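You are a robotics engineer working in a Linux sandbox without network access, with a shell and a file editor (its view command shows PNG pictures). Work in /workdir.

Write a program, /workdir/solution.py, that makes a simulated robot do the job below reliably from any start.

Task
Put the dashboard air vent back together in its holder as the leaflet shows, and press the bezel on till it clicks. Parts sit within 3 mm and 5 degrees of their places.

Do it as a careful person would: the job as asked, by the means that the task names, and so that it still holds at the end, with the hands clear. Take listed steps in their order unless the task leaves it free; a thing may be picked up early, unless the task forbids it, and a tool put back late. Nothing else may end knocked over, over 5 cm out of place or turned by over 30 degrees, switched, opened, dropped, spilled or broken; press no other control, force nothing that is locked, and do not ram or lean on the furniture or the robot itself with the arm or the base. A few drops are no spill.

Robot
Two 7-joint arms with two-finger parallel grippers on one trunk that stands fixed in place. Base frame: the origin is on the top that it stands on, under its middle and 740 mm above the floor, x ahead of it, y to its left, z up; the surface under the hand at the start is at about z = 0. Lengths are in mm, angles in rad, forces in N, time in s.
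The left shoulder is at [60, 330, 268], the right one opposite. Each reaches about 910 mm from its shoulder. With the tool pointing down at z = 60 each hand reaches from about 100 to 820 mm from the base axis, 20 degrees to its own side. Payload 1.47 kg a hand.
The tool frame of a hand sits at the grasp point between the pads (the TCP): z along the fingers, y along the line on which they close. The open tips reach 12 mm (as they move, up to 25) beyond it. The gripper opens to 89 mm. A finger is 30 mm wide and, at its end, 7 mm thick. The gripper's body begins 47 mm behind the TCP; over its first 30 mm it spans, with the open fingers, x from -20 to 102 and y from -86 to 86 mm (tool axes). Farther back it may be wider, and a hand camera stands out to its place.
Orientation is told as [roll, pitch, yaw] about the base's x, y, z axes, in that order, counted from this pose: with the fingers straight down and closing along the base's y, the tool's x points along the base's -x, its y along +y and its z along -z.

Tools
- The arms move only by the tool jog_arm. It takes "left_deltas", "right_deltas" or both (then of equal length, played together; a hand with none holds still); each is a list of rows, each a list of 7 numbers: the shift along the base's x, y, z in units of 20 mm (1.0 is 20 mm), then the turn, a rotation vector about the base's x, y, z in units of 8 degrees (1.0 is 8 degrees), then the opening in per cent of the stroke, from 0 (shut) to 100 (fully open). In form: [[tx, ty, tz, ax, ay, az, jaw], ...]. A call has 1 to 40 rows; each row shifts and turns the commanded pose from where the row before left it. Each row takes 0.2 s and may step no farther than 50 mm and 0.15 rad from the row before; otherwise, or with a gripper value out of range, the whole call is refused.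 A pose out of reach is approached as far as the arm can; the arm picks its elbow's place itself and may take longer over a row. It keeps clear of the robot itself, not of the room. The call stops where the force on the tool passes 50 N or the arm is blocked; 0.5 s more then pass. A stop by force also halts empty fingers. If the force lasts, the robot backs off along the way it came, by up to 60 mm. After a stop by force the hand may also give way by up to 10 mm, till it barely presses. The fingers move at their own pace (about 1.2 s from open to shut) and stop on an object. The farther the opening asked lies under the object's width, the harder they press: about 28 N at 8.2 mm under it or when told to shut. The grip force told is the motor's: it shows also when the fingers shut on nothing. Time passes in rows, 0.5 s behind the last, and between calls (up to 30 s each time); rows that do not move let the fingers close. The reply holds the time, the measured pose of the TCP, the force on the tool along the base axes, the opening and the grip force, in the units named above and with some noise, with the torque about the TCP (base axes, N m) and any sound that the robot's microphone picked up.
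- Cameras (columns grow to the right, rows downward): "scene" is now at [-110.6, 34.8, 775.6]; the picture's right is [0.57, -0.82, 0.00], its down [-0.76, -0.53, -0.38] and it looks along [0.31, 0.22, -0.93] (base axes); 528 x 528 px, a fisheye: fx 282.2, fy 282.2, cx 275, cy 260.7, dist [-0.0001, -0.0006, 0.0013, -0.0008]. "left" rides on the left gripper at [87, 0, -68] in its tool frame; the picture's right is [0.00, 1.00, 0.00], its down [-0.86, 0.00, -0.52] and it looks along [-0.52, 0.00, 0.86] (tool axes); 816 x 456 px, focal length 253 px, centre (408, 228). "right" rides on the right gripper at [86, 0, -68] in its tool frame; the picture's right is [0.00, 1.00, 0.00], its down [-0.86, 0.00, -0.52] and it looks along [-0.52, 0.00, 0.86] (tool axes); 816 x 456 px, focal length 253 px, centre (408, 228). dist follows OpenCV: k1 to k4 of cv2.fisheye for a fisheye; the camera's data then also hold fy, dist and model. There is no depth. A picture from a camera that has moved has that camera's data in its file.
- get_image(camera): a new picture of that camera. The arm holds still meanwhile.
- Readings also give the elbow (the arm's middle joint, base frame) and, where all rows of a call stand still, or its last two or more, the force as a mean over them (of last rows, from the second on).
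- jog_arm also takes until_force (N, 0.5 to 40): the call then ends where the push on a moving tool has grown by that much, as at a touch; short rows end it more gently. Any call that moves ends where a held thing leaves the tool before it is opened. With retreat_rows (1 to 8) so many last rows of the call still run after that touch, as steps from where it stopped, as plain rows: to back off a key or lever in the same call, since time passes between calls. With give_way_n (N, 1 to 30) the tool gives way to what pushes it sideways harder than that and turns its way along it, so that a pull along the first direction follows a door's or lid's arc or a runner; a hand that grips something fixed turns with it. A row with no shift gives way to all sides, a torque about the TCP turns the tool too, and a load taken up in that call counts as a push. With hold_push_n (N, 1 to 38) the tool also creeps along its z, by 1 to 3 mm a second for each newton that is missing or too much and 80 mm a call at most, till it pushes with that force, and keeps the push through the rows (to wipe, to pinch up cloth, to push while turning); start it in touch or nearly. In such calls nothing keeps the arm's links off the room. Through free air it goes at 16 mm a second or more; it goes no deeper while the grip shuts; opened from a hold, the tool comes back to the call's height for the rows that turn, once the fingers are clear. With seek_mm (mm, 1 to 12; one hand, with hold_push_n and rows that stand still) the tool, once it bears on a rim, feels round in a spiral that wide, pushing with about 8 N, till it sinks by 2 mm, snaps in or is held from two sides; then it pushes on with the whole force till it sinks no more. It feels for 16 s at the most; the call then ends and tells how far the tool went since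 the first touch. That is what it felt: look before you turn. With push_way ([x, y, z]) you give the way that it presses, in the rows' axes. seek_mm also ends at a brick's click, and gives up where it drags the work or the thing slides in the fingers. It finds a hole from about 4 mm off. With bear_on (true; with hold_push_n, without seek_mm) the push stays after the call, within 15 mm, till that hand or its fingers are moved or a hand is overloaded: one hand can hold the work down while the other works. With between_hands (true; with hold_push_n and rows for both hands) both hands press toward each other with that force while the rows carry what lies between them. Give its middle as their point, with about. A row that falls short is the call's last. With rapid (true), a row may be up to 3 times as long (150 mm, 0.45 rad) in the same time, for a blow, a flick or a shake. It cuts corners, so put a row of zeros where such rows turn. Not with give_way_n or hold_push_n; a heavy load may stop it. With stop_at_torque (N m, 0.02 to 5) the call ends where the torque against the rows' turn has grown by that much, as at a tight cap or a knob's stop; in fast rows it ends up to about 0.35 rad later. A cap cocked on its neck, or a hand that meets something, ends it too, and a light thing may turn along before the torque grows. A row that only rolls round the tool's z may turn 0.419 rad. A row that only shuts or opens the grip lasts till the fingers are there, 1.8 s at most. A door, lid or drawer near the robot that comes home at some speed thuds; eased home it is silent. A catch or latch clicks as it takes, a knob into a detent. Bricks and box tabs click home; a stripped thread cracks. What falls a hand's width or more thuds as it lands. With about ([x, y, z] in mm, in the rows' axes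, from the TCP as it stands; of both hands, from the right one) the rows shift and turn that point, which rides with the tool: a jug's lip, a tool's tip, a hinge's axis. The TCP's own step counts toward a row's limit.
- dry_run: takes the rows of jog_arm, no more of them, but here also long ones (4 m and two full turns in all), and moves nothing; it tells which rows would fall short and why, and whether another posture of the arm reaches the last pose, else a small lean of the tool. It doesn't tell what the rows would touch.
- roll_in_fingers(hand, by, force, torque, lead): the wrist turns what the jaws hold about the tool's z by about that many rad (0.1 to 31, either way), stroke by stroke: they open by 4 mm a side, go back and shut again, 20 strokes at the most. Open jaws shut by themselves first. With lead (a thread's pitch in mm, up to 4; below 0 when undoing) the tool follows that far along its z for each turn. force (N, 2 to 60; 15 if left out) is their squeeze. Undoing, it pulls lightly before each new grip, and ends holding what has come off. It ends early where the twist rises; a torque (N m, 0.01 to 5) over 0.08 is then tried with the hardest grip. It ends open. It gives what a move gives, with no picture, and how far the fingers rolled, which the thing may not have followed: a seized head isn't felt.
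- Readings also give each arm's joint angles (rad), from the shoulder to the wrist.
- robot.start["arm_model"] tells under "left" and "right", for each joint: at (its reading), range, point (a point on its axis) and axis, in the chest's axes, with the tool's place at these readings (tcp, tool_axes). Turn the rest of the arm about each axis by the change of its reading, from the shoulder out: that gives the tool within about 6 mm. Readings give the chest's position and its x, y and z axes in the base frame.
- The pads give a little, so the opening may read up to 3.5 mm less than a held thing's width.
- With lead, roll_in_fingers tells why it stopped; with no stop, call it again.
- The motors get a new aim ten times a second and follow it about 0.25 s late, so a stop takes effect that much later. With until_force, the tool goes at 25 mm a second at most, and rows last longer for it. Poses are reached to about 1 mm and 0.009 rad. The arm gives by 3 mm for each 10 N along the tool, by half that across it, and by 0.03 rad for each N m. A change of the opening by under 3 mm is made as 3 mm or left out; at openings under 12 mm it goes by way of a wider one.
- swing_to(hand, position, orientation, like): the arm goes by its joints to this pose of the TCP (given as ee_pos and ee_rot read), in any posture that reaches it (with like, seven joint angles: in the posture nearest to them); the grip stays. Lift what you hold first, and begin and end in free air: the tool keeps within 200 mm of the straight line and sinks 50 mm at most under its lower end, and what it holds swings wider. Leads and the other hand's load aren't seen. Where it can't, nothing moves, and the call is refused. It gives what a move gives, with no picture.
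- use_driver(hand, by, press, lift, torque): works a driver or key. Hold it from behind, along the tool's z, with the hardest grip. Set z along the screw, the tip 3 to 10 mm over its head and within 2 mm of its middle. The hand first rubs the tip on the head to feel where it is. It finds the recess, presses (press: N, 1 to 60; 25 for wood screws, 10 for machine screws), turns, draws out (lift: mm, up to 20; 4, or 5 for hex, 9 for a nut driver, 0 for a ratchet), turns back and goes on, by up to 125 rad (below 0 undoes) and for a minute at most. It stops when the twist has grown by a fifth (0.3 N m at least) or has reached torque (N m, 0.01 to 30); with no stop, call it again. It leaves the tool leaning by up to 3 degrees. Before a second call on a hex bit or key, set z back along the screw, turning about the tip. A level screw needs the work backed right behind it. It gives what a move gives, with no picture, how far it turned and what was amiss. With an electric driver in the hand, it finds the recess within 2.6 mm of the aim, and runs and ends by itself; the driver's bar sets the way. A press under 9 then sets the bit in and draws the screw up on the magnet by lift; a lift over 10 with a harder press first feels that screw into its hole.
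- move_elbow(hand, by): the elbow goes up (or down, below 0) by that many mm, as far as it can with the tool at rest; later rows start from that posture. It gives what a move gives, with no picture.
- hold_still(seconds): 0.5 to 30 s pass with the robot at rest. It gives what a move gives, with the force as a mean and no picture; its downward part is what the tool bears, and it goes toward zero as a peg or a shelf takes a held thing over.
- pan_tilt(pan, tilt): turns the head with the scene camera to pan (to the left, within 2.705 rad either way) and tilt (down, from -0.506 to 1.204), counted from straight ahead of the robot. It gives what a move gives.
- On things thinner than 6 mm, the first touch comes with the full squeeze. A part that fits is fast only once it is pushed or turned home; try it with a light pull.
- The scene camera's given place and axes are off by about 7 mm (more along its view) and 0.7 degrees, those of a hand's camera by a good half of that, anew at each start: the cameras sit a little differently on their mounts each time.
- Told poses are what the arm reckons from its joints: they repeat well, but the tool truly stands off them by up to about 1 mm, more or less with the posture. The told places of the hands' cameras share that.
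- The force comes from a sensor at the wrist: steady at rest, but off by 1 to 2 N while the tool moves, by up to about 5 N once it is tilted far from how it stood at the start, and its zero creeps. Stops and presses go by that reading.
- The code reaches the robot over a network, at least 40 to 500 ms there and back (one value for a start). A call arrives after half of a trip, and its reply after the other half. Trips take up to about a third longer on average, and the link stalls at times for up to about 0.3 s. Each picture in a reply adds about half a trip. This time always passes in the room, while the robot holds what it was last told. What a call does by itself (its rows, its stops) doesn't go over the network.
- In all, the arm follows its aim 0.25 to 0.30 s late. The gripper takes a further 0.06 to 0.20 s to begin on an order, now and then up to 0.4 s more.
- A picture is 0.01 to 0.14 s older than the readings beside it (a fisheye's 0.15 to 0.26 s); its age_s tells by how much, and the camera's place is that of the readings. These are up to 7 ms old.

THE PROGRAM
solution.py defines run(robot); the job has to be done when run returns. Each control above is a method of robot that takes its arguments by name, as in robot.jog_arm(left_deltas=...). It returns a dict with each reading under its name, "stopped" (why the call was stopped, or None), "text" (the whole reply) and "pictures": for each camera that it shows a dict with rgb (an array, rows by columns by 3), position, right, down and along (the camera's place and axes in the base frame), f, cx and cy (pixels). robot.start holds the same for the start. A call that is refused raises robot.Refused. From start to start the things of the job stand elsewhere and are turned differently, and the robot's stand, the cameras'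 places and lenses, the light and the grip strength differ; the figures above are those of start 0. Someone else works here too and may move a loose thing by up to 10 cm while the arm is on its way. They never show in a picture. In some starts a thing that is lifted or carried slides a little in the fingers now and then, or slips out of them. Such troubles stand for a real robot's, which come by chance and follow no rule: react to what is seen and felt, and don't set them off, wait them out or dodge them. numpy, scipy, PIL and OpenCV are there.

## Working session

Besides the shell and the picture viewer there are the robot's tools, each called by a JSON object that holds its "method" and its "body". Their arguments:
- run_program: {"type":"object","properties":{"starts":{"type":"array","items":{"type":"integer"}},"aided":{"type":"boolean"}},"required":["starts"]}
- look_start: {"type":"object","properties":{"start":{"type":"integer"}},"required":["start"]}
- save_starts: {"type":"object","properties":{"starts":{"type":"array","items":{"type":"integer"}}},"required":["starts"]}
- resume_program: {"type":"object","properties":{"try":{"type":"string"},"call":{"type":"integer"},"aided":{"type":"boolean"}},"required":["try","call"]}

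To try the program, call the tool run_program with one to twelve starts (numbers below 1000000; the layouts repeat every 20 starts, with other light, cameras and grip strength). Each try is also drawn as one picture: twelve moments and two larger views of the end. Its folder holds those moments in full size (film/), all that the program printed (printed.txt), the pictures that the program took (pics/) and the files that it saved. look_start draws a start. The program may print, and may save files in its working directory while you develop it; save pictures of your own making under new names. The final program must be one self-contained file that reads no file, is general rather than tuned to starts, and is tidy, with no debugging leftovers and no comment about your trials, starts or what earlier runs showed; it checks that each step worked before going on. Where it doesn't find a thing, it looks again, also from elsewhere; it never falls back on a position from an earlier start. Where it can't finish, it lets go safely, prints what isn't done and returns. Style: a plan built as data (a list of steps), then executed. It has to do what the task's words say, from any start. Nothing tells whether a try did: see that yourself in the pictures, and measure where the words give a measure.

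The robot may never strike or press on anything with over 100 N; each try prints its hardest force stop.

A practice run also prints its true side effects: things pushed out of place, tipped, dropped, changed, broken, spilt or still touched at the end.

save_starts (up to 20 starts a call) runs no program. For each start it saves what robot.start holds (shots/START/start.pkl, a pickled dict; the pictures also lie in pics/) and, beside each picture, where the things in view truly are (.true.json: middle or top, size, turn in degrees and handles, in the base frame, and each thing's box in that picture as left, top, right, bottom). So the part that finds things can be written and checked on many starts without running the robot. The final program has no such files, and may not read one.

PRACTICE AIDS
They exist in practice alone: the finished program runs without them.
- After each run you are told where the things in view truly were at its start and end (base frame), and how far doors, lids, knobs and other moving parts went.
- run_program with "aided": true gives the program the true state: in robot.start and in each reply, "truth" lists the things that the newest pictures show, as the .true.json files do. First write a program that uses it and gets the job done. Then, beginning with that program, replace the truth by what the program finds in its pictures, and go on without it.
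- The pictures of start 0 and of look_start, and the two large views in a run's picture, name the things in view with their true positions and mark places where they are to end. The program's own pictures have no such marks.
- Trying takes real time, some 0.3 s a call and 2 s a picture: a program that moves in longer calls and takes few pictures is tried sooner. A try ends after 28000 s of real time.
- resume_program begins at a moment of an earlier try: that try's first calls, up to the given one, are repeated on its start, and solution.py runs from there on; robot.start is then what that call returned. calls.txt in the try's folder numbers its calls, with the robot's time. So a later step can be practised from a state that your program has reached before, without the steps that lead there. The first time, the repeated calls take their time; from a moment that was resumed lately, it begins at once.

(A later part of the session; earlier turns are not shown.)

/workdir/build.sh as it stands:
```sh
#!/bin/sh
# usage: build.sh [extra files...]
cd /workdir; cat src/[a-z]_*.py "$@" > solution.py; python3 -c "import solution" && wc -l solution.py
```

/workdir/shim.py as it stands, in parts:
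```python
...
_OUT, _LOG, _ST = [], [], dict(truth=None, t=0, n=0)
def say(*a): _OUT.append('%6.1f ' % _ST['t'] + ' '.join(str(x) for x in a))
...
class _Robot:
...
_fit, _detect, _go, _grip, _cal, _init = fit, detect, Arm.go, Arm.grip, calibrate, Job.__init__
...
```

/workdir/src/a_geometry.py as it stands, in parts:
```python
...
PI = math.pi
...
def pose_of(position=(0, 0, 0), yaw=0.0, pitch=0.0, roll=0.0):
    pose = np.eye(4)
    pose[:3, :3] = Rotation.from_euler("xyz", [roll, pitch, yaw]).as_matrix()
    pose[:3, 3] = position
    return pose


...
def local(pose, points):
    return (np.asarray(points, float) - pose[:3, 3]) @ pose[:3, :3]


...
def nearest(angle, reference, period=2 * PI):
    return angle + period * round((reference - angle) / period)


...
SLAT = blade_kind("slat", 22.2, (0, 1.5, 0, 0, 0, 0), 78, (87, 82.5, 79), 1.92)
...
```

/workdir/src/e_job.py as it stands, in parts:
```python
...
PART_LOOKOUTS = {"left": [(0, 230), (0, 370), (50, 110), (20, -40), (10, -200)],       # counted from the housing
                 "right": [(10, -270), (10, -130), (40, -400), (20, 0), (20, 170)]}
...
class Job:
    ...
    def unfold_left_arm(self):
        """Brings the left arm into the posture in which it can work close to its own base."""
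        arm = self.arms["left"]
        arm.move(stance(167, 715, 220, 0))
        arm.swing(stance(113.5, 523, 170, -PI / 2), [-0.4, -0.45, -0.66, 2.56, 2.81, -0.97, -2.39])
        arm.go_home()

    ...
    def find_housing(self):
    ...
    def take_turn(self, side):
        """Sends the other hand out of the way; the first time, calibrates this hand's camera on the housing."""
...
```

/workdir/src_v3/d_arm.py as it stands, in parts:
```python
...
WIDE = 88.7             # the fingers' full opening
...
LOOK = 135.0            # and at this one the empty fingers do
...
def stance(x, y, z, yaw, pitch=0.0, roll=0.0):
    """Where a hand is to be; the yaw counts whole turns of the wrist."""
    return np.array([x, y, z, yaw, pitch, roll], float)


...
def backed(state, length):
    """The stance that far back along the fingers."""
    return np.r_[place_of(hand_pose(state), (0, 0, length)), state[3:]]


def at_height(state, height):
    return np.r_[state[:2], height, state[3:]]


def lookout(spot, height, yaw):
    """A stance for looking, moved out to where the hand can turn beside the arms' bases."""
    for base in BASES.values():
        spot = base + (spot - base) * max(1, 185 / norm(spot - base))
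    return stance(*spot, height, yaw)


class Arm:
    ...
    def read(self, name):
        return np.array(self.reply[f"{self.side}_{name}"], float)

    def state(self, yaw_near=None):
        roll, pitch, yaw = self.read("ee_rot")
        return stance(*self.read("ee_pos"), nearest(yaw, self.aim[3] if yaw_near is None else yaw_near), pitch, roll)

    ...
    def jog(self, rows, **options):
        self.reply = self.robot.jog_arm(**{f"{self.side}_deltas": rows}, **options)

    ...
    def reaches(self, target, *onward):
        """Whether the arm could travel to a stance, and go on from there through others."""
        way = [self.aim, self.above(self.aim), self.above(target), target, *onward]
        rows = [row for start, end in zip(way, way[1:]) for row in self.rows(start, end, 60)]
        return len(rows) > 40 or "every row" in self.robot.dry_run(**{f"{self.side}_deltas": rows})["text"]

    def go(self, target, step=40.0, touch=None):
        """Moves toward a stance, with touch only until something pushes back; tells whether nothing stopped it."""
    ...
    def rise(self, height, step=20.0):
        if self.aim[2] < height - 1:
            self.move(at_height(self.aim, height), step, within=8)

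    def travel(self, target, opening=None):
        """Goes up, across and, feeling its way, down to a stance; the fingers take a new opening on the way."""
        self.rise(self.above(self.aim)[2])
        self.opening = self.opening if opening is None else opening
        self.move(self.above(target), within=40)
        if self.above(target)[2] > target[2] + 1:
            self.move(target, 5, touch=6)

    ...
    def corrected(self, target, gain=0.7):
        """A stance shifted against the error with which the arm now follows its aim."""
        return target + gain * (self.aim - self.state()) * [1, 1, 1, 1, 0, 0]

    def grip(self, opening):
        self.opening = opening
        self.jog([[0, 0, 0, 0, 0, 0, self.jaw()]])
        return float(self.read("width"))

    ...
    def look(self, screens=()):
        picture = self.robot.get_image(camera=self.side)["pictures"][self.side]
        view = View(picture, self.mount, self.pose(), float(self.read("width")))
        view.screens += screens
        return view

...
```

```bash
cd /workdir && grep -h "TRIAL\|regrip\|lifted\|lost\|Error\|Trouble" runs/024_start1/out.txt | cut -c14-150 | tr -d "'"
```

```text
vane 5 [24, 20, 15, 0] z 25.1 F 15 [22.8, 22.0, 22.0, 22.0] tilt 86 [-1.0, 5.0] F [-2.7  1.4 14.8]
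fted 22.0
vane 2.5 [24, 20, 15, 0] z 25.4 F 10 [22.0, 22.0, 22.0, 22.0] tilt 86 [-1.0, 5.0] F [-1.4  0.6  9.2]
fted 22.0
vane 5 [0] z 25.1 F 15 [22.0] tilt 86 [-1.0, 5.0] F [-3.1  1.9 16.1]
fted 22.0
vane 5 ramp z 25.3 F 15 [22.0, 22.0] tilt 86 [-1.0, 5.0] F [-2.9  1.6 15. ]
fted 22.0
vane 2.5 ramp z 25.0 F 10 [22.0, 22.0] tilt 86 [-1.0, 5.0] F [-1.2  0.8  9.5]
fted 22.0
vane 5 [20, 0] z 25.1 F 11 [22.0, 22.0] tilt 86 [-1.0, 5.0] F [-0.2  2.8 13.3]
fted 22.0
vane 1 [24, 20, 15, 0] z 25.1 F 2 [22.8, 22.0, 22.0, 22.0] tilt 86 [-1.0, 5.0] F [ 0.  -0.4  4.2]
fted 22.0
vane 5 [24, 20, 15, 0] z 24.8 F 17 [25.6, 22.0, 22.0, 22.0] tilt 86 [-1.0, 5.0] F [-2.3  1.7 15.9]
fted 22.0
vane 2.5 [24, 20, 15, 0] z 25.2 F 12 [24.8, 22.0, 22.0, 22.0] tilt 86 [-1.0, 5.0] F [-1.9 -2.3 10. ]
fted 22.0
vane 5 [0] z 25.3 F 17 [22.0] tilt 86 [-1.0, 5.0] F [-3.5 -1.  16.4]
fted 22.0
vane 5 ramp z 25.2 F 14 [22.0, 22.0] tilt 86 [-1.0, 5.0] F [-3.1 -0.7 17.1]
fted 22.0
vane 2.5 ramp z 25.1 F 11 [22.0, 22.0] tilt 86 [-1.0, 5.0] F [-1.7 -1.9 10.9]
fted 22.0
vane 5 [20, 0] z 25.5 F 18 [22.0, 22.0] tilt 86 [-1.0, 5.0] F [-0.2  1.3 18.1]
fted 22.0
vane 1 [24, 20, 15, 0] z 25.1 F 4 [24.8, 22.0, 22.0, 22.0] tilt 86 [-1.0, 5.0] F [-0.3 -0.1  4.5]
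fted 22.0
vane 5 [24, 20, 15, 0] z 25.5 F 17 [23.1, 22.0, 22.0, 22.0] tilt 86 [-1.0, 5.0] F [-1.7  1.2 18.1]
fted 22.0
vane 2.5 [24, 20, 15, 0] z 25.3 F 8 [27.2, 22.0, 22.0, 22.0] tilt 86 [-1.0, 5.0] F [-1.2  1.  11.1]
fted 22.0
vane 5 [0] z 25.3 F 12 [22.0] tilt 86 [-1.0, 5.0] F [-2.9  0.3 17.7]
fted 22.0
vane 5 ramp z 25.2 F 18 [22.0, 22.0] tilt 86 [-1.0, 5.0] F [-1.9  0.3 18. ]
fted 22.0
vane 2.5 ramp z 25.4 F 8 [22.0, 22.0] tilt 86 [-1.0, 5.0] F [-0.6  0.6 10.8]
fted 22.0
vane 5 [20, 0] z 28.9 F 0 [19.6, 0.0] tilt 86 [-1.0, 5.0] F [0.2 0.1 0.4]
vane 1 [24, 20, 15, 0] z 35.2 F 0 [24.1, 20.0, 14.8, 0.0] tilt 86 [-1.0, 5.0] F [0.1 0.2 0.2]
vane 5 [24, 20, 15, 0] z 30.8 F 0 [24.1, 20.0, 14.8, 0.0] tilt 86 [-1.0, 5.0] F [0.4 0.2 0.1]
vane 2.5 [24, 20, 15, 0] z 38.8 F 0 [24.1, 20.0, 15.2, 0.0] tilt 86 [-1.0, 5.0] F [-0.1  0.1  0. ]
vane 5 [0] z 49.3 F 0 [0.0] tilt 86 [-1.0, 5.0] F [-0.1  0.   0.3]
slat 5 [24, 20, 15, 0] z 25.5 F 13 [22.8, 23.1!, 15.6, 0.0] tilt 93 [0.0, 5.0] F [-0.3  0.3  3.1]
slat 2.5 [24, 20, 15, 0] z 25.4 F 5 [24.4, 16.4!, 15.2!, 0.0] tilt 92 [0.0, 5.0] F [-0.1  0.2  0.9]
slat 5 [0] z 25.5 F 12 [14.0] tilt 79 [-1.0, 7.0] F [-9.4 -0.4 20.6]
slat 5 ramp z 25.6 F 12 [12.3, 2.9] tilt 0 [0.0, 22.0] F [ 2.5 -1.3 11.5]
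grip 3.2 [0.0, 22.0]
slat 2.5 ramp z 25.5 F 9 [22.0, 22.0] tilt 86 [-1.0, 5.0] F [-0.2 -0.1  8.7]
fted 22.0
slat 5 [20, 0] z 25.6 F 14 [22.0, 22.0] tilt 86 [-1.0, 5.0] F [-0.3 -1.6 13.5]
fted 22.0
slat 1 [24, 20, 15, 0] z 25.7 F 3 [24.1, 22.0, 22.0, 22.0] tilt 86 [-1.0, 5.0] F [-0.4  1.4  3.3]
fted 22.0
slat 5 [24, 20, 15, 0] z 25.5 F 14 [22.0, 22.0, 22.0, 22.0] tilt 86 [-1.0, 5.0] F [-0.9 -1.8 13.8]
fted 22.0
slat 2.5 [24, 20, 15, 0] z 25.7 F 6 [24.4, 22.0, 22.0, 22.0] tilt 86 [-1.0, 5.0] F [-1.1 -0.6  9.6]
fted 22.0
slat 5 [0] z 25.7 F 14 [22.0] tilt 86 [-1.0, 5.0] F [-0.2 -2.1 13.5]
fted 22.0
slat 5 ramp z 25.4 F 14 [23.7!, 22.0] tilt 86 [-1.0, 5.0] F [-0.4 -0.1  0.4]
fted 22.0
slat 2.5 ramp z 25.3 F 7 [22.0, 22.0] tilt 86 [-1.0, 5.0] F [ 0.9 -0.4  8.7]
fted 22.0
slat 5 [20, 0] z 25.4 F 14 [22.0, 22.0] tilt 86 [-1.0, 5.0] F [ 0.  -1.8 13.7]
fted 22.0
slat 1 [24, 20, 15, 0] z 25.5 F 3 [24.8, 22.0, 22.0, 22.0] tilt 86 [-1.0, 5.0] F [0.7 0.3 3.2]
fted 22.0
slat 5 [24, 20, 15, 0] z 25.4 F 15 [22.8, 22.0, 22.0, 22.0] tilt 86 [-1.0, 5.0] F [ 1.5 -1.2 13.6]
fted 22.0
slat 2.5 [24, 20, 15, 0] z 25.7 F 9 [23.7, 22.0, 22.0, 22.0] tilt 86 [-1.0, 5.0] F [ 0.3 -1.   8.9]
fted 22.0
slat 5 [0] z 25.5 F 15 [22.0] tilt 86 [-1.0, 5.0] F [ 1.7 -2.2 13.6]
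fted 22.0
slat 5 ramp z 25.6 F 15 [22.0, 22.0] tilt 86 [-1.0, 5.0] F [-0.6  2.  14.3]
fted 22.0
slat 2.5 ramp z 25.5 F 6 [22.0, 22.0] tilt 86 [-1.0, 5.0] F [ 1.  -0.6  9.3]
fted 22.0
slat 5 [20, 0] z 25.4 F 15 [22.0, 22.0] tilt 86 [-1.0, 5.0] F [-0.3 -2.8 14.4]
fted 22.0
slat 1 [24, 20, 15, 0] z 25.6 F 3 [24.8, 22.0, 22.0, 22.0] tilt 87 [-1.0, 4.0] F [ 1.4 -0.1  3.5]
fted 22.0
219.0, 542.0, 2.0]
```

```bash
cd /workdir && cat > exp_flip.py <<'EOF'

VARIANTS = [(4, -1), (4, 0), (4, 1), (4, 2), (4, 4), (4, -2.5)]
def _trials(job, side, kind, name, spot, n):
    r = job.robot; arm = job.take_turn(side); rng = np.random.default_rng(5)
    row = lambda o: [0, 0, 0, 0, 0, 0, 100 * o / WIDE]
    def truth(at):
        view = arm.look()
        return min((t for t in _ST['truth'] if name in t['name']), key=lambda t: norm(t['centre'][:2] - np.array(at[:2]))), view
    def fresh():
        arm.travel(lookout(job.housing[:2, 3] + PART_LOOKOUTS[side][0], 200, -PI / 2), WIDE); t, _ = truth((300, arm.aim[1]))
        s = stance(*t['centre'][:2], 41, nearest(math.radians(t['yaw']), -PI / 2, PI)); arm.travel(s, 13); arm.grip(0)
    def lay():
        ways = [stance(*spot, 39, -PI / 2 + rng.uniform(-0.5, 0.5), 0, 0.5 * sign) for sign in rng.permutation([-1, 1])]
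        s = next((w for w in ways if arm.reaches(w)), ways[0])
        if norm(arm.aim[:2] - spot) > 60: arm.rise(LOOK); arm.go(at_height(s, LOOK))
        else: arm.go(at_height(arm.aim, 60), 10); arm.go(at_height(s, 60), 20)
        arm.go(s, 10); arm.grip(34); arm.opening = 50; arm.go(stance(*arm.aim[:2], 70, arm.aim[3]), 10)
    fresh(); lay(); k = 0; fails = 0
    for trial in range(n):
        t, view = truth(arm.aim); yaw = nearest(math.radians(t['yaw']), -PI / 2, PI)
        if t['tilt'] < 45:
            arm.opening = 20; s = stance(*t['centre'][:2], t['centre'][2] + 26, yaw); arm.go(at_height(s, 60), 20); arm.go(s, 8); arm.grip(0); lay(); continue
        if norm(t['centre'][:2] - np.array(spot)) > 80 or fails > 9: say('lost', t['centre']); break
        fits = [_fit([view], kind.shape, pose_of((*t['centre'][:2], 0), yaw + tw) @ kind.rests[1].pose, (2, 2, 2, 0, 0.03, 0))[1] for tw in (0, PI)]
        sign = 1 if fits[0] > fits[1] else -1          # trailing edge toward the hand's +y
        pre, tilt = VARIANTS[k % len(VARIANTS)]; k += 1
        s = backed(stance(*t['centre'][:2], 0, yaw, 0, -sign * math.radians(tilt)), 20); arm.opening = 28
        arm.go(at_height(s, 45), 20); arm.go(arm.corrected(s), 4, touch=3); z0 = arm.state()[2]
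        arm.go(at_height(arm.aim, arm.aim[2] - pre), 2.5); f0 = arm.read('wrist_force')[2]; W = []; roll = math.degrees(arm.state()[5]) * -sign; tq = local(pose_of(yaw=yaw), arm.read('torque'))[0] * sign
        for rows in [[row(o) for o in np.linspace(27, 12, 16)], [row(0)]]:
            arm.jog(rows); W.append('%.1f%s' % (arm.read('width'), '' if not arm.reply['stopped'] else '!' if 'left the tool' in arm.reply['stopped'] else '!!!'))
        w = arm.read('width'); arm.aim = arm.state()
        say('TRIAL', 'tilt', tilt, 'side', sign, 'fit %.2f' % abs(fits[0] - fits[1]), 'z %.1f F %.0f roll %.1f tq %.2f' % (z0, f0, roll, tq), W)
        if 2 < w < 5: fails = 0; arm.grip(12); arm.go(at_height(arm.aim, z0 + 12), 6); say('    regrip', arm.grip(0), truth(arm.aim)[0]['foot_top_z']); lay()
        elif 19 < w < 23:
            fails = 0; arm.opening = 0; arm.go(at_height(arm.aim, 40), 5)
            turn = rng.uniform(-1.5, 1.5)
            arm.go(stance(*spot, 30, -PI / 2 + turn), 15); w = arm.read('width')
            if abs(w - 22) > 1: say('    lifted', w)
            arm.grip(30); arm.opening = 50; arm.go(at_height(arm.aim, 70), 10)
        else: fails += 1; arm.go(at_height(arm.aim, 34), 5); arm.opening = 50; arm.go(at_height(arm.aim, 70), 10)
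def run(robot):
    try:
        job = Job(_Robot(robot)); job.unfold_left_arm(); job.find_housing()
        _trials(job, 'left', SLAT, 'slat', (300, 560), 42)
    except Exception: say(_tb.format_exc())
    open('out.txt', 'w').write('\n'.join(_OUT) + '\n')
EOF
./build.sh shim.py exp_flip.py
```

```text
1216 solution.py
```

{"method": "run_program", "body": {"starts": [8], "aided": true}}

```text
start 8: the program ran to its end; ended at 190 s after 111 calls; force stops 1, the hardest at 50 N; side effects: none; picture: runs/025_start8/film.png
truly, at the start (base frame, mm): silver slat middle [198.0, 426.0, 15.0], turned -84.0 degrees; silver slat middle [243.0, 430.0, 15.0], turned -84.0 degrees; silver slat middle [288.0, 435.0, 15.0], turned -84.0 degrees; silver slat middle [206.0, 342.0, 15.0], turned -84.0 degrees; silver slat middle [251.0, 347.0, 15.0], turned -84.0 degrees; silver slat middle [296.0, 351.0, 15.0], turned -84.0 degrees; white vane middle [187.0, -76.0, 15.0], turned -90.0 degrees; white vane middle [227.0, -76.0, 15.0], turned -90.0 degrees; red thumb wheel middle [209.0, -194.0, 22.0], turned -90.0 degrees; black bezel middle [293.0, -120.0, 11.0], turned -103.0 degrees; air vent leaflet middle [531.0, 150.0, 133.0], turned -97.0 degrees; vent housing middle [250.0, 150.0, 51.0], turned -90.0 degrees; grey parts tray middle [255.0, -110.0, 7.0], turned -90.0 degrees; vent holder middle [250.0, 150.0, 19.0], turned -90.0 degrees; garage door section middle [826.0, 39.0, 427.0], turned to -0.0 degrees (shut 0.0, open 95.0)
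truly, at the end (base frame, mm): silver slat middle [197.0, 426.0, 15.0], turned -85.0 degrees; silver slat middle [242.0, 430.0, 15.0], turned -85.0 degrees; silver slat middle [287.0, 435.0, 15.0], turned -85.0 degrees; silver slat middle [205.0, 342.0, 15.0], turned -85.0 degrees; silver slat middle [250.0, 347.0, 15.0], turned -85.0 degrees; silver slat middle [373.0, 588.0, 2.0], turned -73.0 degrees; white vane middle [187.0, -76.0, 15.0], turned -90.0 degrees; white vane middle [227.0, -76.0, 15.0], turned -90.0 degrees; red thumb wheel middle [209.0, -194.0, 22.0], turned -90.0 degrees; black bezel middle [293.0, -120.0, 11.0], turned -103.0 degrees; blue parts tray middle [246.0, 388.0, 6.0], turned -85.0 degrees; grey parts tray middle [255.0, -110.0, 7.0], turned -90.0 degrees; teal towel middle [503.0, -395.0, 20.0], its own corners [[523.0, -391.0, 1.0], [573.0, -454.0, 1.0], [517.0, -434.0, 51.0], [436.0, -300.0, 1.0]], 29% lying open; dolly leaflet middle [539.0, 995.0, 93.0], turned -90.0 degrees
truly, parts that move: garage door section turns from 0 (shut) to 95 (open) degrees: -0 at the start, -0 to -0 on the way, -0 at the end
```

```bash
cd /workdir && grep -h "TRIAL" runs/025_start8/out.txt | cut -c14-150 | tr -d "'" | sort -k2,2g -k4,4g;  grep -h "regrip\|lifted\|lost\|Error\|Trouble" runs/025_start8/out.txt
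```

```text
tilt -2.5 side 1 fit 0.13 z 25.7 F 9 roll -2.0 tq -0.20 [13.9, 8.8]
tilt -1 side 1 fit 0.09 z 25.3 F 11 roll -0.3 tq -0.28 [13.9, 8.5]
tilt -1 side 1 fit 0.14 z 25.1 F 9 roll -0.4 tq -0.19 [17.7, 11.9]
tilt 0 side 1 fit 0.09 z 25.2 F 10 roll 0.2 tq -0.11 [16.0, 10.9]
tilt 0 side 1 fit 0.11 z 25.3 F 9 roll -0.1 tq -0.24 [25.5!, 0.0]
tilt 1 side 1 fit 0.08 z 25.4 F 9 roll 0.6 tq -0.07 [16.0, 11.6]
tilt 1 side 1 fit 0.20 z 25.5 F 7 roll 0.6 tq 0.03 [13.3!!!, 0.0]
tilt 2 side 1 fit 0.15 z 25.9 F 6 roll 1.6 tq 0.18 [16.0, 11.2]
tilt 2 side 1 fit 0.21 z 25.8 F 6 roll 1.5 tq 0.11 [16.3, 10.5]
tilt 4 side 1 fit 0.19 z 26.4 F 6 roll 3.5 tq 0.13 [9.9, 7.5]
 189.8 lost [373.0, 588.0, 2.0]
```

```bash
cd /workdir && python3 - <<'EOF'
s=open('exp_flip.py').read()
s=s.replace("VARIANTS = [(4, -1), (4, 0), (4, 1), (4, 2), (4, 4), (4, -2.5)]","VARIANTS = [(4, 0, -1), (4, 0, 1), (4, 1.5, -1), (4, 1.5, 1), (1.5, 0, -1), (1.5, 0, 1), (7, 0, -1), (7, 0, 1)]")
s=s.replace("""        pre, tilt = VARIANTS[k % len(VARIANTS)]; k += 1
""","""        pre, tilt, want = VARIANTS[k % len(VARIANTS)]; k += 1
        if want != sign: sign, yaw = want, yaw + PI
        arm.go(stance(*t['centre'][:2], 70, yaw), 20)
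""").replace("turn = rng.uniform(-1.5, 1.5)","turn = rng.uniform(-0.7, 0.7) + PI * (yaw > 0)").replace("fails > 9","fails > 12").replace("42)","32)")
s=s.replace("        else: fails += 1;","        else: fails += 1; arm.look();")
s=s.replace("t, view = truth(arm.aim);","t, view = truth(arm.aim); say('at', t['centre']);")
open('exp_flip.py','w').write(s)
EOF
./build.sh shim.py exp_flip.py
```

```text
1218 solution.py
```

{"method": "run_program", "body": {"starts": [8], "aided": true}}

```text
start 8: the program ran to its end; ended at 748 s after 393 calls; force stops 2, the hardest at 50 N; side effects: none; picture: runs/026_start8/film.png
truly, at the start (base frame, mm): silver slat middle [198.0, 426.0, 15.0], turned -84.0 degrees; silver slat middle [243.0, 430.0, 15.0], turned -84.0 degrees; silver slat middle [288.0, 435.0, 15.0], turned -84.0 degrees; silver slat middle [206.0, 342.0, 15.0], turned -84.0 degrees; silver slat middle [251.0, 347.0, 15.0], turned -84.0 degrees; silver slat middle [296.0, 351.0, 15.0], turned -84.0 degrees; white vane middle [187.0, -76.0, 15.0], turned -90.0 degrees; white vane middle [227.0, -76.0, 15.0], turned -90.0 degrees; red thumb wheel middle [209.0, -194.0, 22.0], turned -90.0 degrees; black bezel middle [293.0, -120.0, 11.0], turned -103.0 degrees; air vent leaflet middle [531.0, 150.0, 133.0], turned -97.0 degrees; vent housing middle [250.0, 150.0, 51.0], turned -90.0 degrees; grey parts tray middle [255.0, -110.0, 7.0], turned -90.0 degrees; vent holder middle [250.0, 150.0, 19.0], turned -90.0 degrees; garage door section middle [826.0, 39.0, 427.0], turned to -0.0 degrees (shut 0.0, open 95.0)
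truly, at the end (base frame, mm): silver slat middle [197.0, 426.0, 15.0], turned -84.0 degrees; silver slat middle [242.0, 430.0, 15.0], turned -84.0 degrees; silver slat middle [287.0, 435.0, 15.0], turned -84.0 degrees; silver slat middle [205.0, 342.0, 15.0], turned -84.0 degrees; silver slat middle [250.0, 347.0, 15.0], turned -84.0 degrees; silver slat middle [298.0, 561.0, 2.0], turned -128.0 degrees; white vane middle [187.0, -76.0, 15.0], turned -90.0 degrees; white vane middle [227.0, -76.0, 15.0], turned -90.0 degrees; red thumb wheel middle [209.0, -194.0, 22.0], turned -90.0 degrees; black bezel middle [293.0, -120.0, 11.0], turned -103.0 degrees; blue parts tray middle [246.0, 388.0, 6.0], turned -84.0 degrees; grey parts tray middle [255.0, -110.0, 7.0], turned -90.0 degrees; teal towel middle [503.0, -395.0, 20.0], its own corners [[523.0, -391.0, 1.0], [573.0, -454.0, 1.0], [517.0, -434.0, 51.0], [436.0, -300.0, 1.0]], 29% lying open; vent holder middle [250.0, 150.0, 19.0], turned -90.0 degrees; vent housing middle [250.0, 150.0, 51.0], turned -90.0 degrees
truly, parts that move: garage door section turns from 0 (shut) to 95 (open) degrees: -0 at the start, -0 to -0 on the way, -0 at the end
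```

```bash
cd /workdir && grep -h "TRIAL\|regrip\|lifted\|lost\|Error\|Trouble" runs/026_start8/out.txt | cut -c14-150 | tr -d "'"
```

```text
tilt 0 side -1 fit 0.17 z 25.1 F 10 roll -0.1 tq -0.07 [18.4, 13.3]
tilt 0 side 1 fit 0.19 z 25.2 F 10 roll -0.1 tq -0.15 [10.9!!!, 3.1]
grip 3.1 [0.0, 22.0]
tilt 1.5 side -1 fit 0.13 z 25.6 F 9 roll 1.4 tq 0.19 [16.3, 11.6]
tilt 1.5 side 1 fit 0.20 z 25.4 F 8 roll 0.9 tq 0.19 [15.3, 11.2]
tilt 0 side -1 fit 0.23 z 25.0 F 2 roll 0.0 tq -0.03 [12.2, 8.2]
tilt 0 side 1 fit 0.12 z 25.1 F 3 roll -0.2 tq -0.02 [13.6!!!, 0.0]
tilt 0 side -1 fit 0.14 z 25.2 F 18 roll 0.3 tq -0.14 [19.7, 17.3]
tilt 0 side 1 fit 0.10 z 24.9 F 16 roll 0.2 tq -0.10 [19.0, 15.6]
tilt 0 side -1 fit 0.17 z 25.1 F 10 roll 0.0 tq -0.13 [22.4!, 2.7]
grip 3.1 [0.0, 22.0]
tilt 0 side 1 fit 0.19 z 25.0 F 10 roll -0.2 tq 0.09 [8.5, 2.7]
grip 3.1 [0.0, 22.0]
tilt 1.5 side -1 fit 0.19 z 25.5 F 10 roll 1.3 tq 0.22 [22.1, 22.1]
tilt 1.5 side 1 fit 0.14 z 25.4 F 10 roll 1.0 tq 0.16 [22.1, 22.1]
tilt 0 side -1 fit 0.18 z 25.3 F 3 roll 0.2 tq 0.00 [22.1, 22.1]
tilt 0 side 1 fit 0.23 z 25.2 F 2 roll -0.0 tq 0.02 [22.1, 22.1]
tilt 0 side -1 fit 0.12 z 25.0 F 18 roll -0.1 tq 0.22 [22.1, 22.1]
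tilt 0 side 1 fit 0.13 z 25.3 F 19 roll -0.3 tq 0.20 [22.1, 22.1]
tilt 0 side -1 fit 0.18 z 24.9 F 10 roll 0.0 tq 0.10 [22.1, 22.1]
tilt 0 side 1 fit 0.21 z 25.0 F 10 roll -0.1 tq -0.02 [22.1, 22.1]
tilt 1.5 side -1 fit 0.27 z 25.3 F 10 roll 1.3 tq 0.23 [22.1, 22.1]
tilt 1.5 side 1 fit 0.23 z 25.3 F 10 roll 0.9 tq 0.17 [22.1, 22.1]
tilt 0 side -1 fit 0.12 z 25.0 F 5 roll 0.0 tq 0.11 [22.1, 22.1]
tilt 0 side 1 fit 0.20 z 25.0 F 3 roll -0.0 tq -0.07 [22.1, 22.1]
tilt 0 side -1 fit 0.24 z 25.0 F 17 roll 0.0 tq 0.13 [22.1, 22.1]
tilt 0 side 1 fit 0.18 z 25.1 F 18 roll -0.2 tq 0.13 [22.1, 22.1]
tilt 0 side -1 fit 0.17 z 24.9 F 10 roll -0.1 tq -0.08 [22.1, 22.1]
tilt 0 side 1 fit 0.14 z 25.0 F 10 roll -0.2 tq -0.04 [22.1, 22.1]
tilt 1.5 side -1 fit 0.14 z 25.5 F 10 roll 1.4 tq 0.13 [22.1, 22.1]
tilt 1.5 side 1 fit 0.18 z 25.4 F 10 roll 1.1 tq 0.23 [22.1, 22.1]
tilt 0 side -1 fit 0.11 z 25.1 F 5 roll 0.0 tq -0.11 [22.1, 22.1]
tilt 0 side 1 fit 0.24 z 25.3 F 3 roll 0.6 tq -0.01 [22.1, 22.1]
tilt 0 side -1 fit 0.19 z 25.1 F 17 roll -0.2 tq 0.06 [22.1, 22.1]
tilt 0 side 1 fit 0.22 z 25.0 F 18 roll -0.1 tq 0.13 [22.1, 22.1]
```

```bash
cd /workdir && ls && wc -l src/*.py && cat build.sh && cat src/a_geometry.py
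```

```text
aided1.py
aided2.py
base1.py
br.py
build.sh
c_left.npy
c_right.npy
cases.pkl
cases_f.pkl
d2.py
ds.py
ds3.py
exp_drop.py
exp_flip.py
exp_pinch.py
exp_reach.py
f1.py
f2.py
f3.py
f4.py
f5.py
f6.py
g1.py
g2.py
g3.py
inj.py
k1.py
k2.py
k3.py
k4.py
kin.py
lib0.py
lib1.py
m1.py
m2.py
m3.py
m4.py
m4b.py
m5.py
mont.py
mounts.pkl
pg.py
pics
rough.pkl
runs
shim.py
shots
solution.py
src
src_v1
src_v2
src_v3
st.py
start0
summ.py
sw.py
sw2.py
t0.py
t1.py
t2.py
t3.py
t4.py
t5.py
u1.py
u2.py
u3.py
u4.py
u5.py
u6.py
u7.py
v1.py
vw.py
z1.py
z2.py
z3.py
z4.py
z5.py
z6.py
  284 src/a_geometry.py
  146 src/b_vision.py
  121 src/c_find.py
  198 src/d_arm.py
  351 src/e_job.py
 1100 total
#!/bin/sh
# usage: build.sh [extra files...]
cd /workdir; cat src/[a-z]_*.py "$@" > solution.py; python3 -c "import solution" && wc -l solution.py
"""Puts a dashboard air vent together: two vanes, six slats, the thumb wheel and the bezel.

Lengths are in mm, angles in rad, forces in N. A pose is a 4 x 4 matrix in the base frame.
A part's x runs along its pins (the bezel's along its length) and its z points up once it is in place.
A hand's frame has its origin at the TCP, z up the fingers, y the way they close, and the camera toward -x.
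"""
import math
from collections import defaultdict
from contextlib import suppress
from dataclasses import dataclass

import cv2
import numpy as np
from numpy.linalg import inv, norm
from scipy.optimize import least_squares
from scipy.spatial.transform import Rotation
from scipy.stats import qmc

PI = math.pi


# ---------------------------------------------------------------- poses and shapes

def pose_of(position=(0, 0, 0), yaw=0.0, pitch=0.0, roll=0.0):
    pose = np.eye(4)
    pose[:3, :3] = Rotation.from_euler("xyz", [roll, pitch, yaw]).as_matrix()
    pose[:3, 3] = position
    return pose


def nudge(step):
    """The pose made of a shift step[:3] and a rotation vector step[3:]."""
    pose = pose_of(step[:3])
    pose[:3, :3] = Rotation.from_rotvec(step[3:]).as_matrix()
    return pose


def place_of(pose, points=(0, 0, 0)):
    return np.asarray(points, float) @ pose[:3, :3].T + pose[:3, 3]


def local(pose, points):
    return (np.asarray(points, float) - pose[:3, 3]) @ pose[:3, :3]


def yaw_of(pose):
    return math.atan2(pose[1, 0], pose[0, 0])


def angles_of(pose):
    """Yaw, pitch and roll."""
    return Rotation.from_matrix(pose[:3, :3]).as_euler("xyz")[::-1]


def turned(pose, yaw):
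    """The pose after a turn about the vertical through its origin."""
    return pose_of(pose[:3, 3], yaw) @ pose_of(-pose[:3, 3]) @ pose


def distance(pose, other):
    return float(norm(pose[:2, 3] - other[:2, 3]))


def nearest(angle, reference, period=2 * PI):
    return angle + period * round((reference - angle) / period)


def unit(vectors):
    return vectors / (norm(vectors, axis=-1, keepdims=True) + 1e-12)


def prism(outline, axis, low, high):
    """The two rings of corners of a convex outline that is drawn out along an axis."""
    return np.array([np.insert(np.array(outline, float), axis, end, axis=1) for end in (low, high)])


def box(x0, x1, y0, y1, z0, z1):
    return prism([(x0, y0), (x1, y0), (x1, y1), (x0, y1)], 2, z0, z1)


def rod(x0, x1, radius, sides=12):
    turn = np.linspace(0, 2 * PI, sides, endpoint=False)
    return prism(radius * np.c_[np.cos(turn), np.sin(turn)], 0, x0, x1)


class Shape:
    """A union of convex prisms, with points sampled along its edges."""

    def __init__(self, prisms, spacing=2.0):
        self.prisms, self.solids, samples = prisms, [], []
        for low, high in prisms:
            count, middle = len(low), (low.mean(0) + high.mean(0)) / 2
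            axis = unit(high[0] - low[0])
            sides = unit(np.cross(np.roll(low, -1, 0) - low, axis))
            sides *= np.sign(sides[0] @ (low[0] - middle))
            normals = np.vstack([sides, -axis, axis])
            self.solids.append((normals, (normals * np.vstack([low, low[0], high[0]])).sum(1)))
            for i in range(count):
                j = (i + 1) % count
                for a, b, faces in ((low[i], low[j], (sides[i], -axis)), (high[i], high[j], (sides[i], axis)),
                                    (low[j], high[j], (sides[i], sides[j]))):
                    pieces = math.ceil(norm(b - a) / spacing)
                    samples += [(a + (b - a) * (k + 0.5) / pieces, unit(b - a), *faces) for k in range(pieces)]
        samples = np.array(samples)
        outermost = self.holders(samples[:, 0]) == 1
        self.points, self.tangents, self.face_a, self.face_b = samples[outermost].transpose(1, 0, 2)

    def holders(self, points):
        """For each point in the shape's frame, how many of the prisms it lies in or on."""
        return sum((points @ normals.T < offsets + 0.05).all(1) for normals, offsets in self.solids)

    def hides(self, points, eye):
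        """Which of the points lie behind this shape, all in its own frame."""
        hidden = np.zeros(len(points), bool)
        for normals, offsets in self.solids:
            outside = points @ normals.T - offsets + 0.2
            closing = (points - eye) @ normals.T + 1e-9
            enter = np.where(closing > 0, outside / closing, 0).max(1)
            leave = np.where(closing < 0, outside / closing, 1).min(1)
            hidden |= np.maximum(enter, 0) < np.minimum(leave, 1)
        return hidden

    def edges_seen(self, eye):
        """Points and tangents of the creases and outlines that face an eye in the shape's frame."""
        front_a, front_b = (((eye - self.points) * face).sum(1) > 0 for face in (self.face_a, self.face_b))
        crease = (self.face_a * self.face_b).sum(1) < 0.5
        seen = (front_a != front_b) | (front_a & crease)
        seen[seen] = ~self.hides(self.points[seen], eye)
        return self.points[seen], self.tangents[seen]


# ---------------------------------------------------------------- the vent

RIM = 82.0                                  # height of the housing's walls
SLAT_NOTCHES = [37.5 - 21 * k for k in range(6)]


def notched_wall(axis, low, high, half_length, notches):
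    """A wall between low and high along an axis, with chamfered notches (place, height of floor)."""
    prisms, start, start_chamfer = [], -half_length, 0.0
    for place, floor in sorted(notches) + [(half_length + 2.6, None)]:
        end, chamfer = place - 2.6, 1.5 if floor else 0.0
        tooth = [(start, 20), (end, 20), (end, RIM - 1.5), (end - chamfer, RIM),
                 (start + start_chamfer, RIM), (start, RIM - 1.5)]
        prisms.append(prism(tooth, axis, low, high))
        if floor:
            prisms.append(prism([(end, 20), (end + 5.2, 20), (end + 5.2, floor), (end, floor)], axis, low, high))
        start, start_chamfer = end + 5.2, chamfer
    return prisms


def housing_shape():
    slats, vanes, wheel = [(x, 72) for x in SLAT_NOTCHES], [(-11, 48), (11, 48)], [(0, 72)]
    return Shape(notched_wall(1, 23, 27, 83, slats) + notched_wall(1, -27, -23, 83, slats)
                 + notched_wall(0, -83, -78, 23, vanes) + notched_wall(0, 48, 54, 23, vanes + wheel)
                 + notched_wall(0, 78, 83, 23, wheel), 2.5)


def blade_shape(half_length, pin_end):
    aerofoil = [(-1.0, -15), (1.0, -15), (1.7, 1), (1.25, 7), (-1.25, 7), (-1.7, 1)]
    return Shape([prism(aerofoil, 0, -half_length, half_length),
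                  rod(half_length, pin_end, 2.2), rod(-pin_end, -half_length, 2.2)], 1.0)


def wheel_shape():
    return Shape([rod(-6, 6, 18.1, sides=24), rod(-11.2, 11.2, 4), rod(-15, 15, 2)], 1.5)


def bezel_shape():
    def bar(axis, half_length, a, b):
        return prism([(a, 0), (b, 0), (b, 6), (b - 1, 7), (a + 1, 7), (a, 6)], axis, -half_length, half_length)

    bars = [bar(0, 85.3, 21, 30), bar(0, 85.3, -30, -21), bar(1, 21, -86, -74), bar(1, 21, 74, 86), bar(1, 21, 46, 58)]
    skirt = [box(-86, 86, 28, 30, -6.5, 0), box(-86, 86, -30, -28, -6.5, 0),
             box(-86, -84, -28, 28, -6.5, 0), box(84, 86, -28, 28, -6.5, 0)]
    return Shape(bars + skirt, 2.5)


def finger_length(opening):
    """How far the fingertips reach beyond the TCP."""
    return float(np.interp(opening, [0, 25, 60, 89], [23.5, 23.0, 19.0, 12.0]))


def finger_shape(opening):
    gap, tip = opening / 2 - 2, -finger_length(opening) - 1
    outline = [(gap, tip), (gap + 10, tip), (gap + 22, tip + 45), (gap + 24, 47), (gap, 47)]
    return Shape([prism([(side * y, z) for y, z in outline], 0, -13, 13) for side in (-1, 1)], 50)


def pale(rgb):
    return np.log(rgb.min(-1) + 20)


def dark(rgb):
    return -np.log(rgb.max(-1) + 20)


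def red(rgb):
    return np.log(rgb[..., 0] + 20) - np.log(rgb[..., 1:].max(-1) + 20)


@dataclass(eq=False)
class Grip:
    """A way to hold a part and to put it in."""
    held: np.ndarray            # the part's pose in the hand
    width: float                # between the fingers
    opening: float              # of the fingers on their way round it
    slide: tuple                # how far it may sit off that pose in the fingers
    catches: float              # the height of its origin at which it may first catch on the housing,
    entered: float              # at which it is past all that it can catch on,
    let_go: float               # and below which it is not taken
    swing: float = 0.0          # how far it is turned about its pins on its way in; let go, it swings upright
    lean: float = 0.1           # how far the hand may lean about the part's x to get at it
    either_way: bool = True     # whether the hand may as well come from the opposite side
    follows_roll: bool = False  # whether the hand has to follow a tilt about the part's x
    needs_room: bool = False    # whether the fingertips have to get down to the floor beside the part


@dataclass(eq=False)
class Rest:
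    """A way in which a thing lies about, and how to pick it out in a picture."""
    pose: np.ndarray            # on a level floor
    face: float                 # height of the face that the probes lie on
    probes: list                # pairs of lists of patches (x, y, half length, half width): in its paint, and not
    yaws: int                   # how many directions are tried in half a turn
    twins: tuple                # turns that look the same to the probes
    slack: tuple                # how far off a pose from the probes may be
    grip: Grip = None


@dataclass(eq=False)
class Kind:
    """A kind of thing; its first rest is the upright one."""
    name: str
    shape: Shape
    paint: object
    rests: list
    reversible: bool = True     # whether it is the same after half a turn about its z
    sway: tuple = ()            # how far it may tilt about its axes when it leans on something


def blade_kind(name, half_length, slide, let_go, flat_heights, flat_swing):
    third, yaws = half_length / 3 - 1, round(1.3 * half_length + 10)
    middles, ends = (-2 * third, 0, 2 * third), (-half_length - 11, half_length + 11)
    on_edge = [([(x, 0, third, 0.5)], [(x, -4, third, 1), (x, 4, third, 1)]) for x in middles]
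    on_edge += [([(x, 0, third, 0.5)], [(end, y, 3, 1)]) for x, end in zip(middles[::2], ends) for y in (-3, 0, 3)]
    on_face = [([(x, y, third, 3)], [(x, 3 * y, third, 2)]) for x in middles for y in (-5, 5)]
    on_face += [([(0, 0, 3 * third, 8)], [(x, 0, 3, 8)]) for x in ends]
    by_faces = Grip(pose_of((0, 0, -21.5)), 3.1, 13, slide, 97, 83, let_go, swing=0.26, lean=0.26)
    by_edges = Grip(pose_of((0, -4, -18.5), roll=PI / 2), 22, 28, (2, 0, 1.5, 0, 0.012, 0), *flat_heights,
                    swing=flat_swing, follows_roll=True, needs_room=True)
    rests = [Rest(pose_of((0, 0, 15)), 22, on_edge, yaws, (0,), (7, 3, 0, 0, 0, 0.06), by_faces),
             Rest(pose_of((0, -4, 2), roll=PI / 2), 3, on_face, yaws // 2, (0, PI), (7, 0, 5, 0, 0.15, 0), by_edges)]
    return Kind(name, blade_shape(half_length, half_length + 3.9), pale, rests, sway=(0.55, 8 / half_length, 0.1))


def wheel_kind():
    probes = [([(0, 0, 12, 12)], [(x, y, 6, 6)]) for x, y in ((36, 0), (-36, 0), (0, 36), (0, -36))]
    by_faces = Grip(pose_of((0, 0, -31), yaw=PI / 2), 12, 22, (1.5, 0, 9, 0, 0, 0), 86, 80, 72, lean=0.45)
    by_rim = Grip(pose_of((0, 0, -18), pitch=0.53), 36, 46, (3, 1.5, 3, 0, 0.1, 0), 96, 98, 85, either_way=False)
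    rests = [Rest(pose_of((0, 0, 18)), 18, probes, 1, np.arange(6) * PI / 6, (7, 7, 0, 0, 0, 0.3), by_faces),
             Rest(pose_of((0, 0, 14), pitch=1.06), 14, probes, 1, np.arange(8) * PI / 4, (4, 7, 7, 0, 0, 0.3), by_rim)]
    return Kind("thumb wheel", wheel_shape(), red, rests, sway=(0, 0.3, 0.3))


def bezel_kind():
    probes = [([(0, y, 80, 3)], [(0, 0, 40, 6), (0, 1.8 * y, 80, 3)]) for y in (-25, 25)]
    probes += [([(x, 0, 4, 25)], [(0, 0, 40, 6), (1.3 * x, 0, 4, 25)]) for x in (-80, 80)]
    by_sides = Grip(pose_of((0, 0, -17.5)), 60, 67, (3, 1.5, 9, 0.01, 0.06, 0.012), 95, 89.5, 81.5, follows_roll=True)
    rest = Rest(pose_of((0, 0, 7)), 14, probes, 45, (0, PI), (8, 6, 0, 0, 0, 0.05), by_sides)
    return Kind("bezel", bezel_shape(), dark, [rest], reversible=False, sway=(0.2, 0.2, 0.05))


def housing_kind():
    around = [(0, -45, 83, 15), (0, 45, 83, 15), (-100, 0, 15, 27), (100, 0, 15, 27)]
    rest = Rest(pose_of(), RIM, [([(0, 0, 83, 27)], around)], 36, (0, PI), (22, 22, 6, 0, 0, 0.1))
    return Kind("housing", housing_shape(), dark, [rest], reversible=False)


HOUSING, WHEEL, BEZEL = housing_kind(), wheel_kind(), bezel_kind()
VANE = blade_kind("vane", 62, (2, 1.5, 0, 0, 0, 0.012), 75, (90, 85, 79), 1.13)
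SLAT = blade_kind("slat", 22.2, (0, 1.5, 0, 0, 0, 0), 78, (87, 82.5, 79), 1.92)
HOUSING_BULK = Shape([box(-83, 83, -27, 27, 0, RIM)], 50)
```

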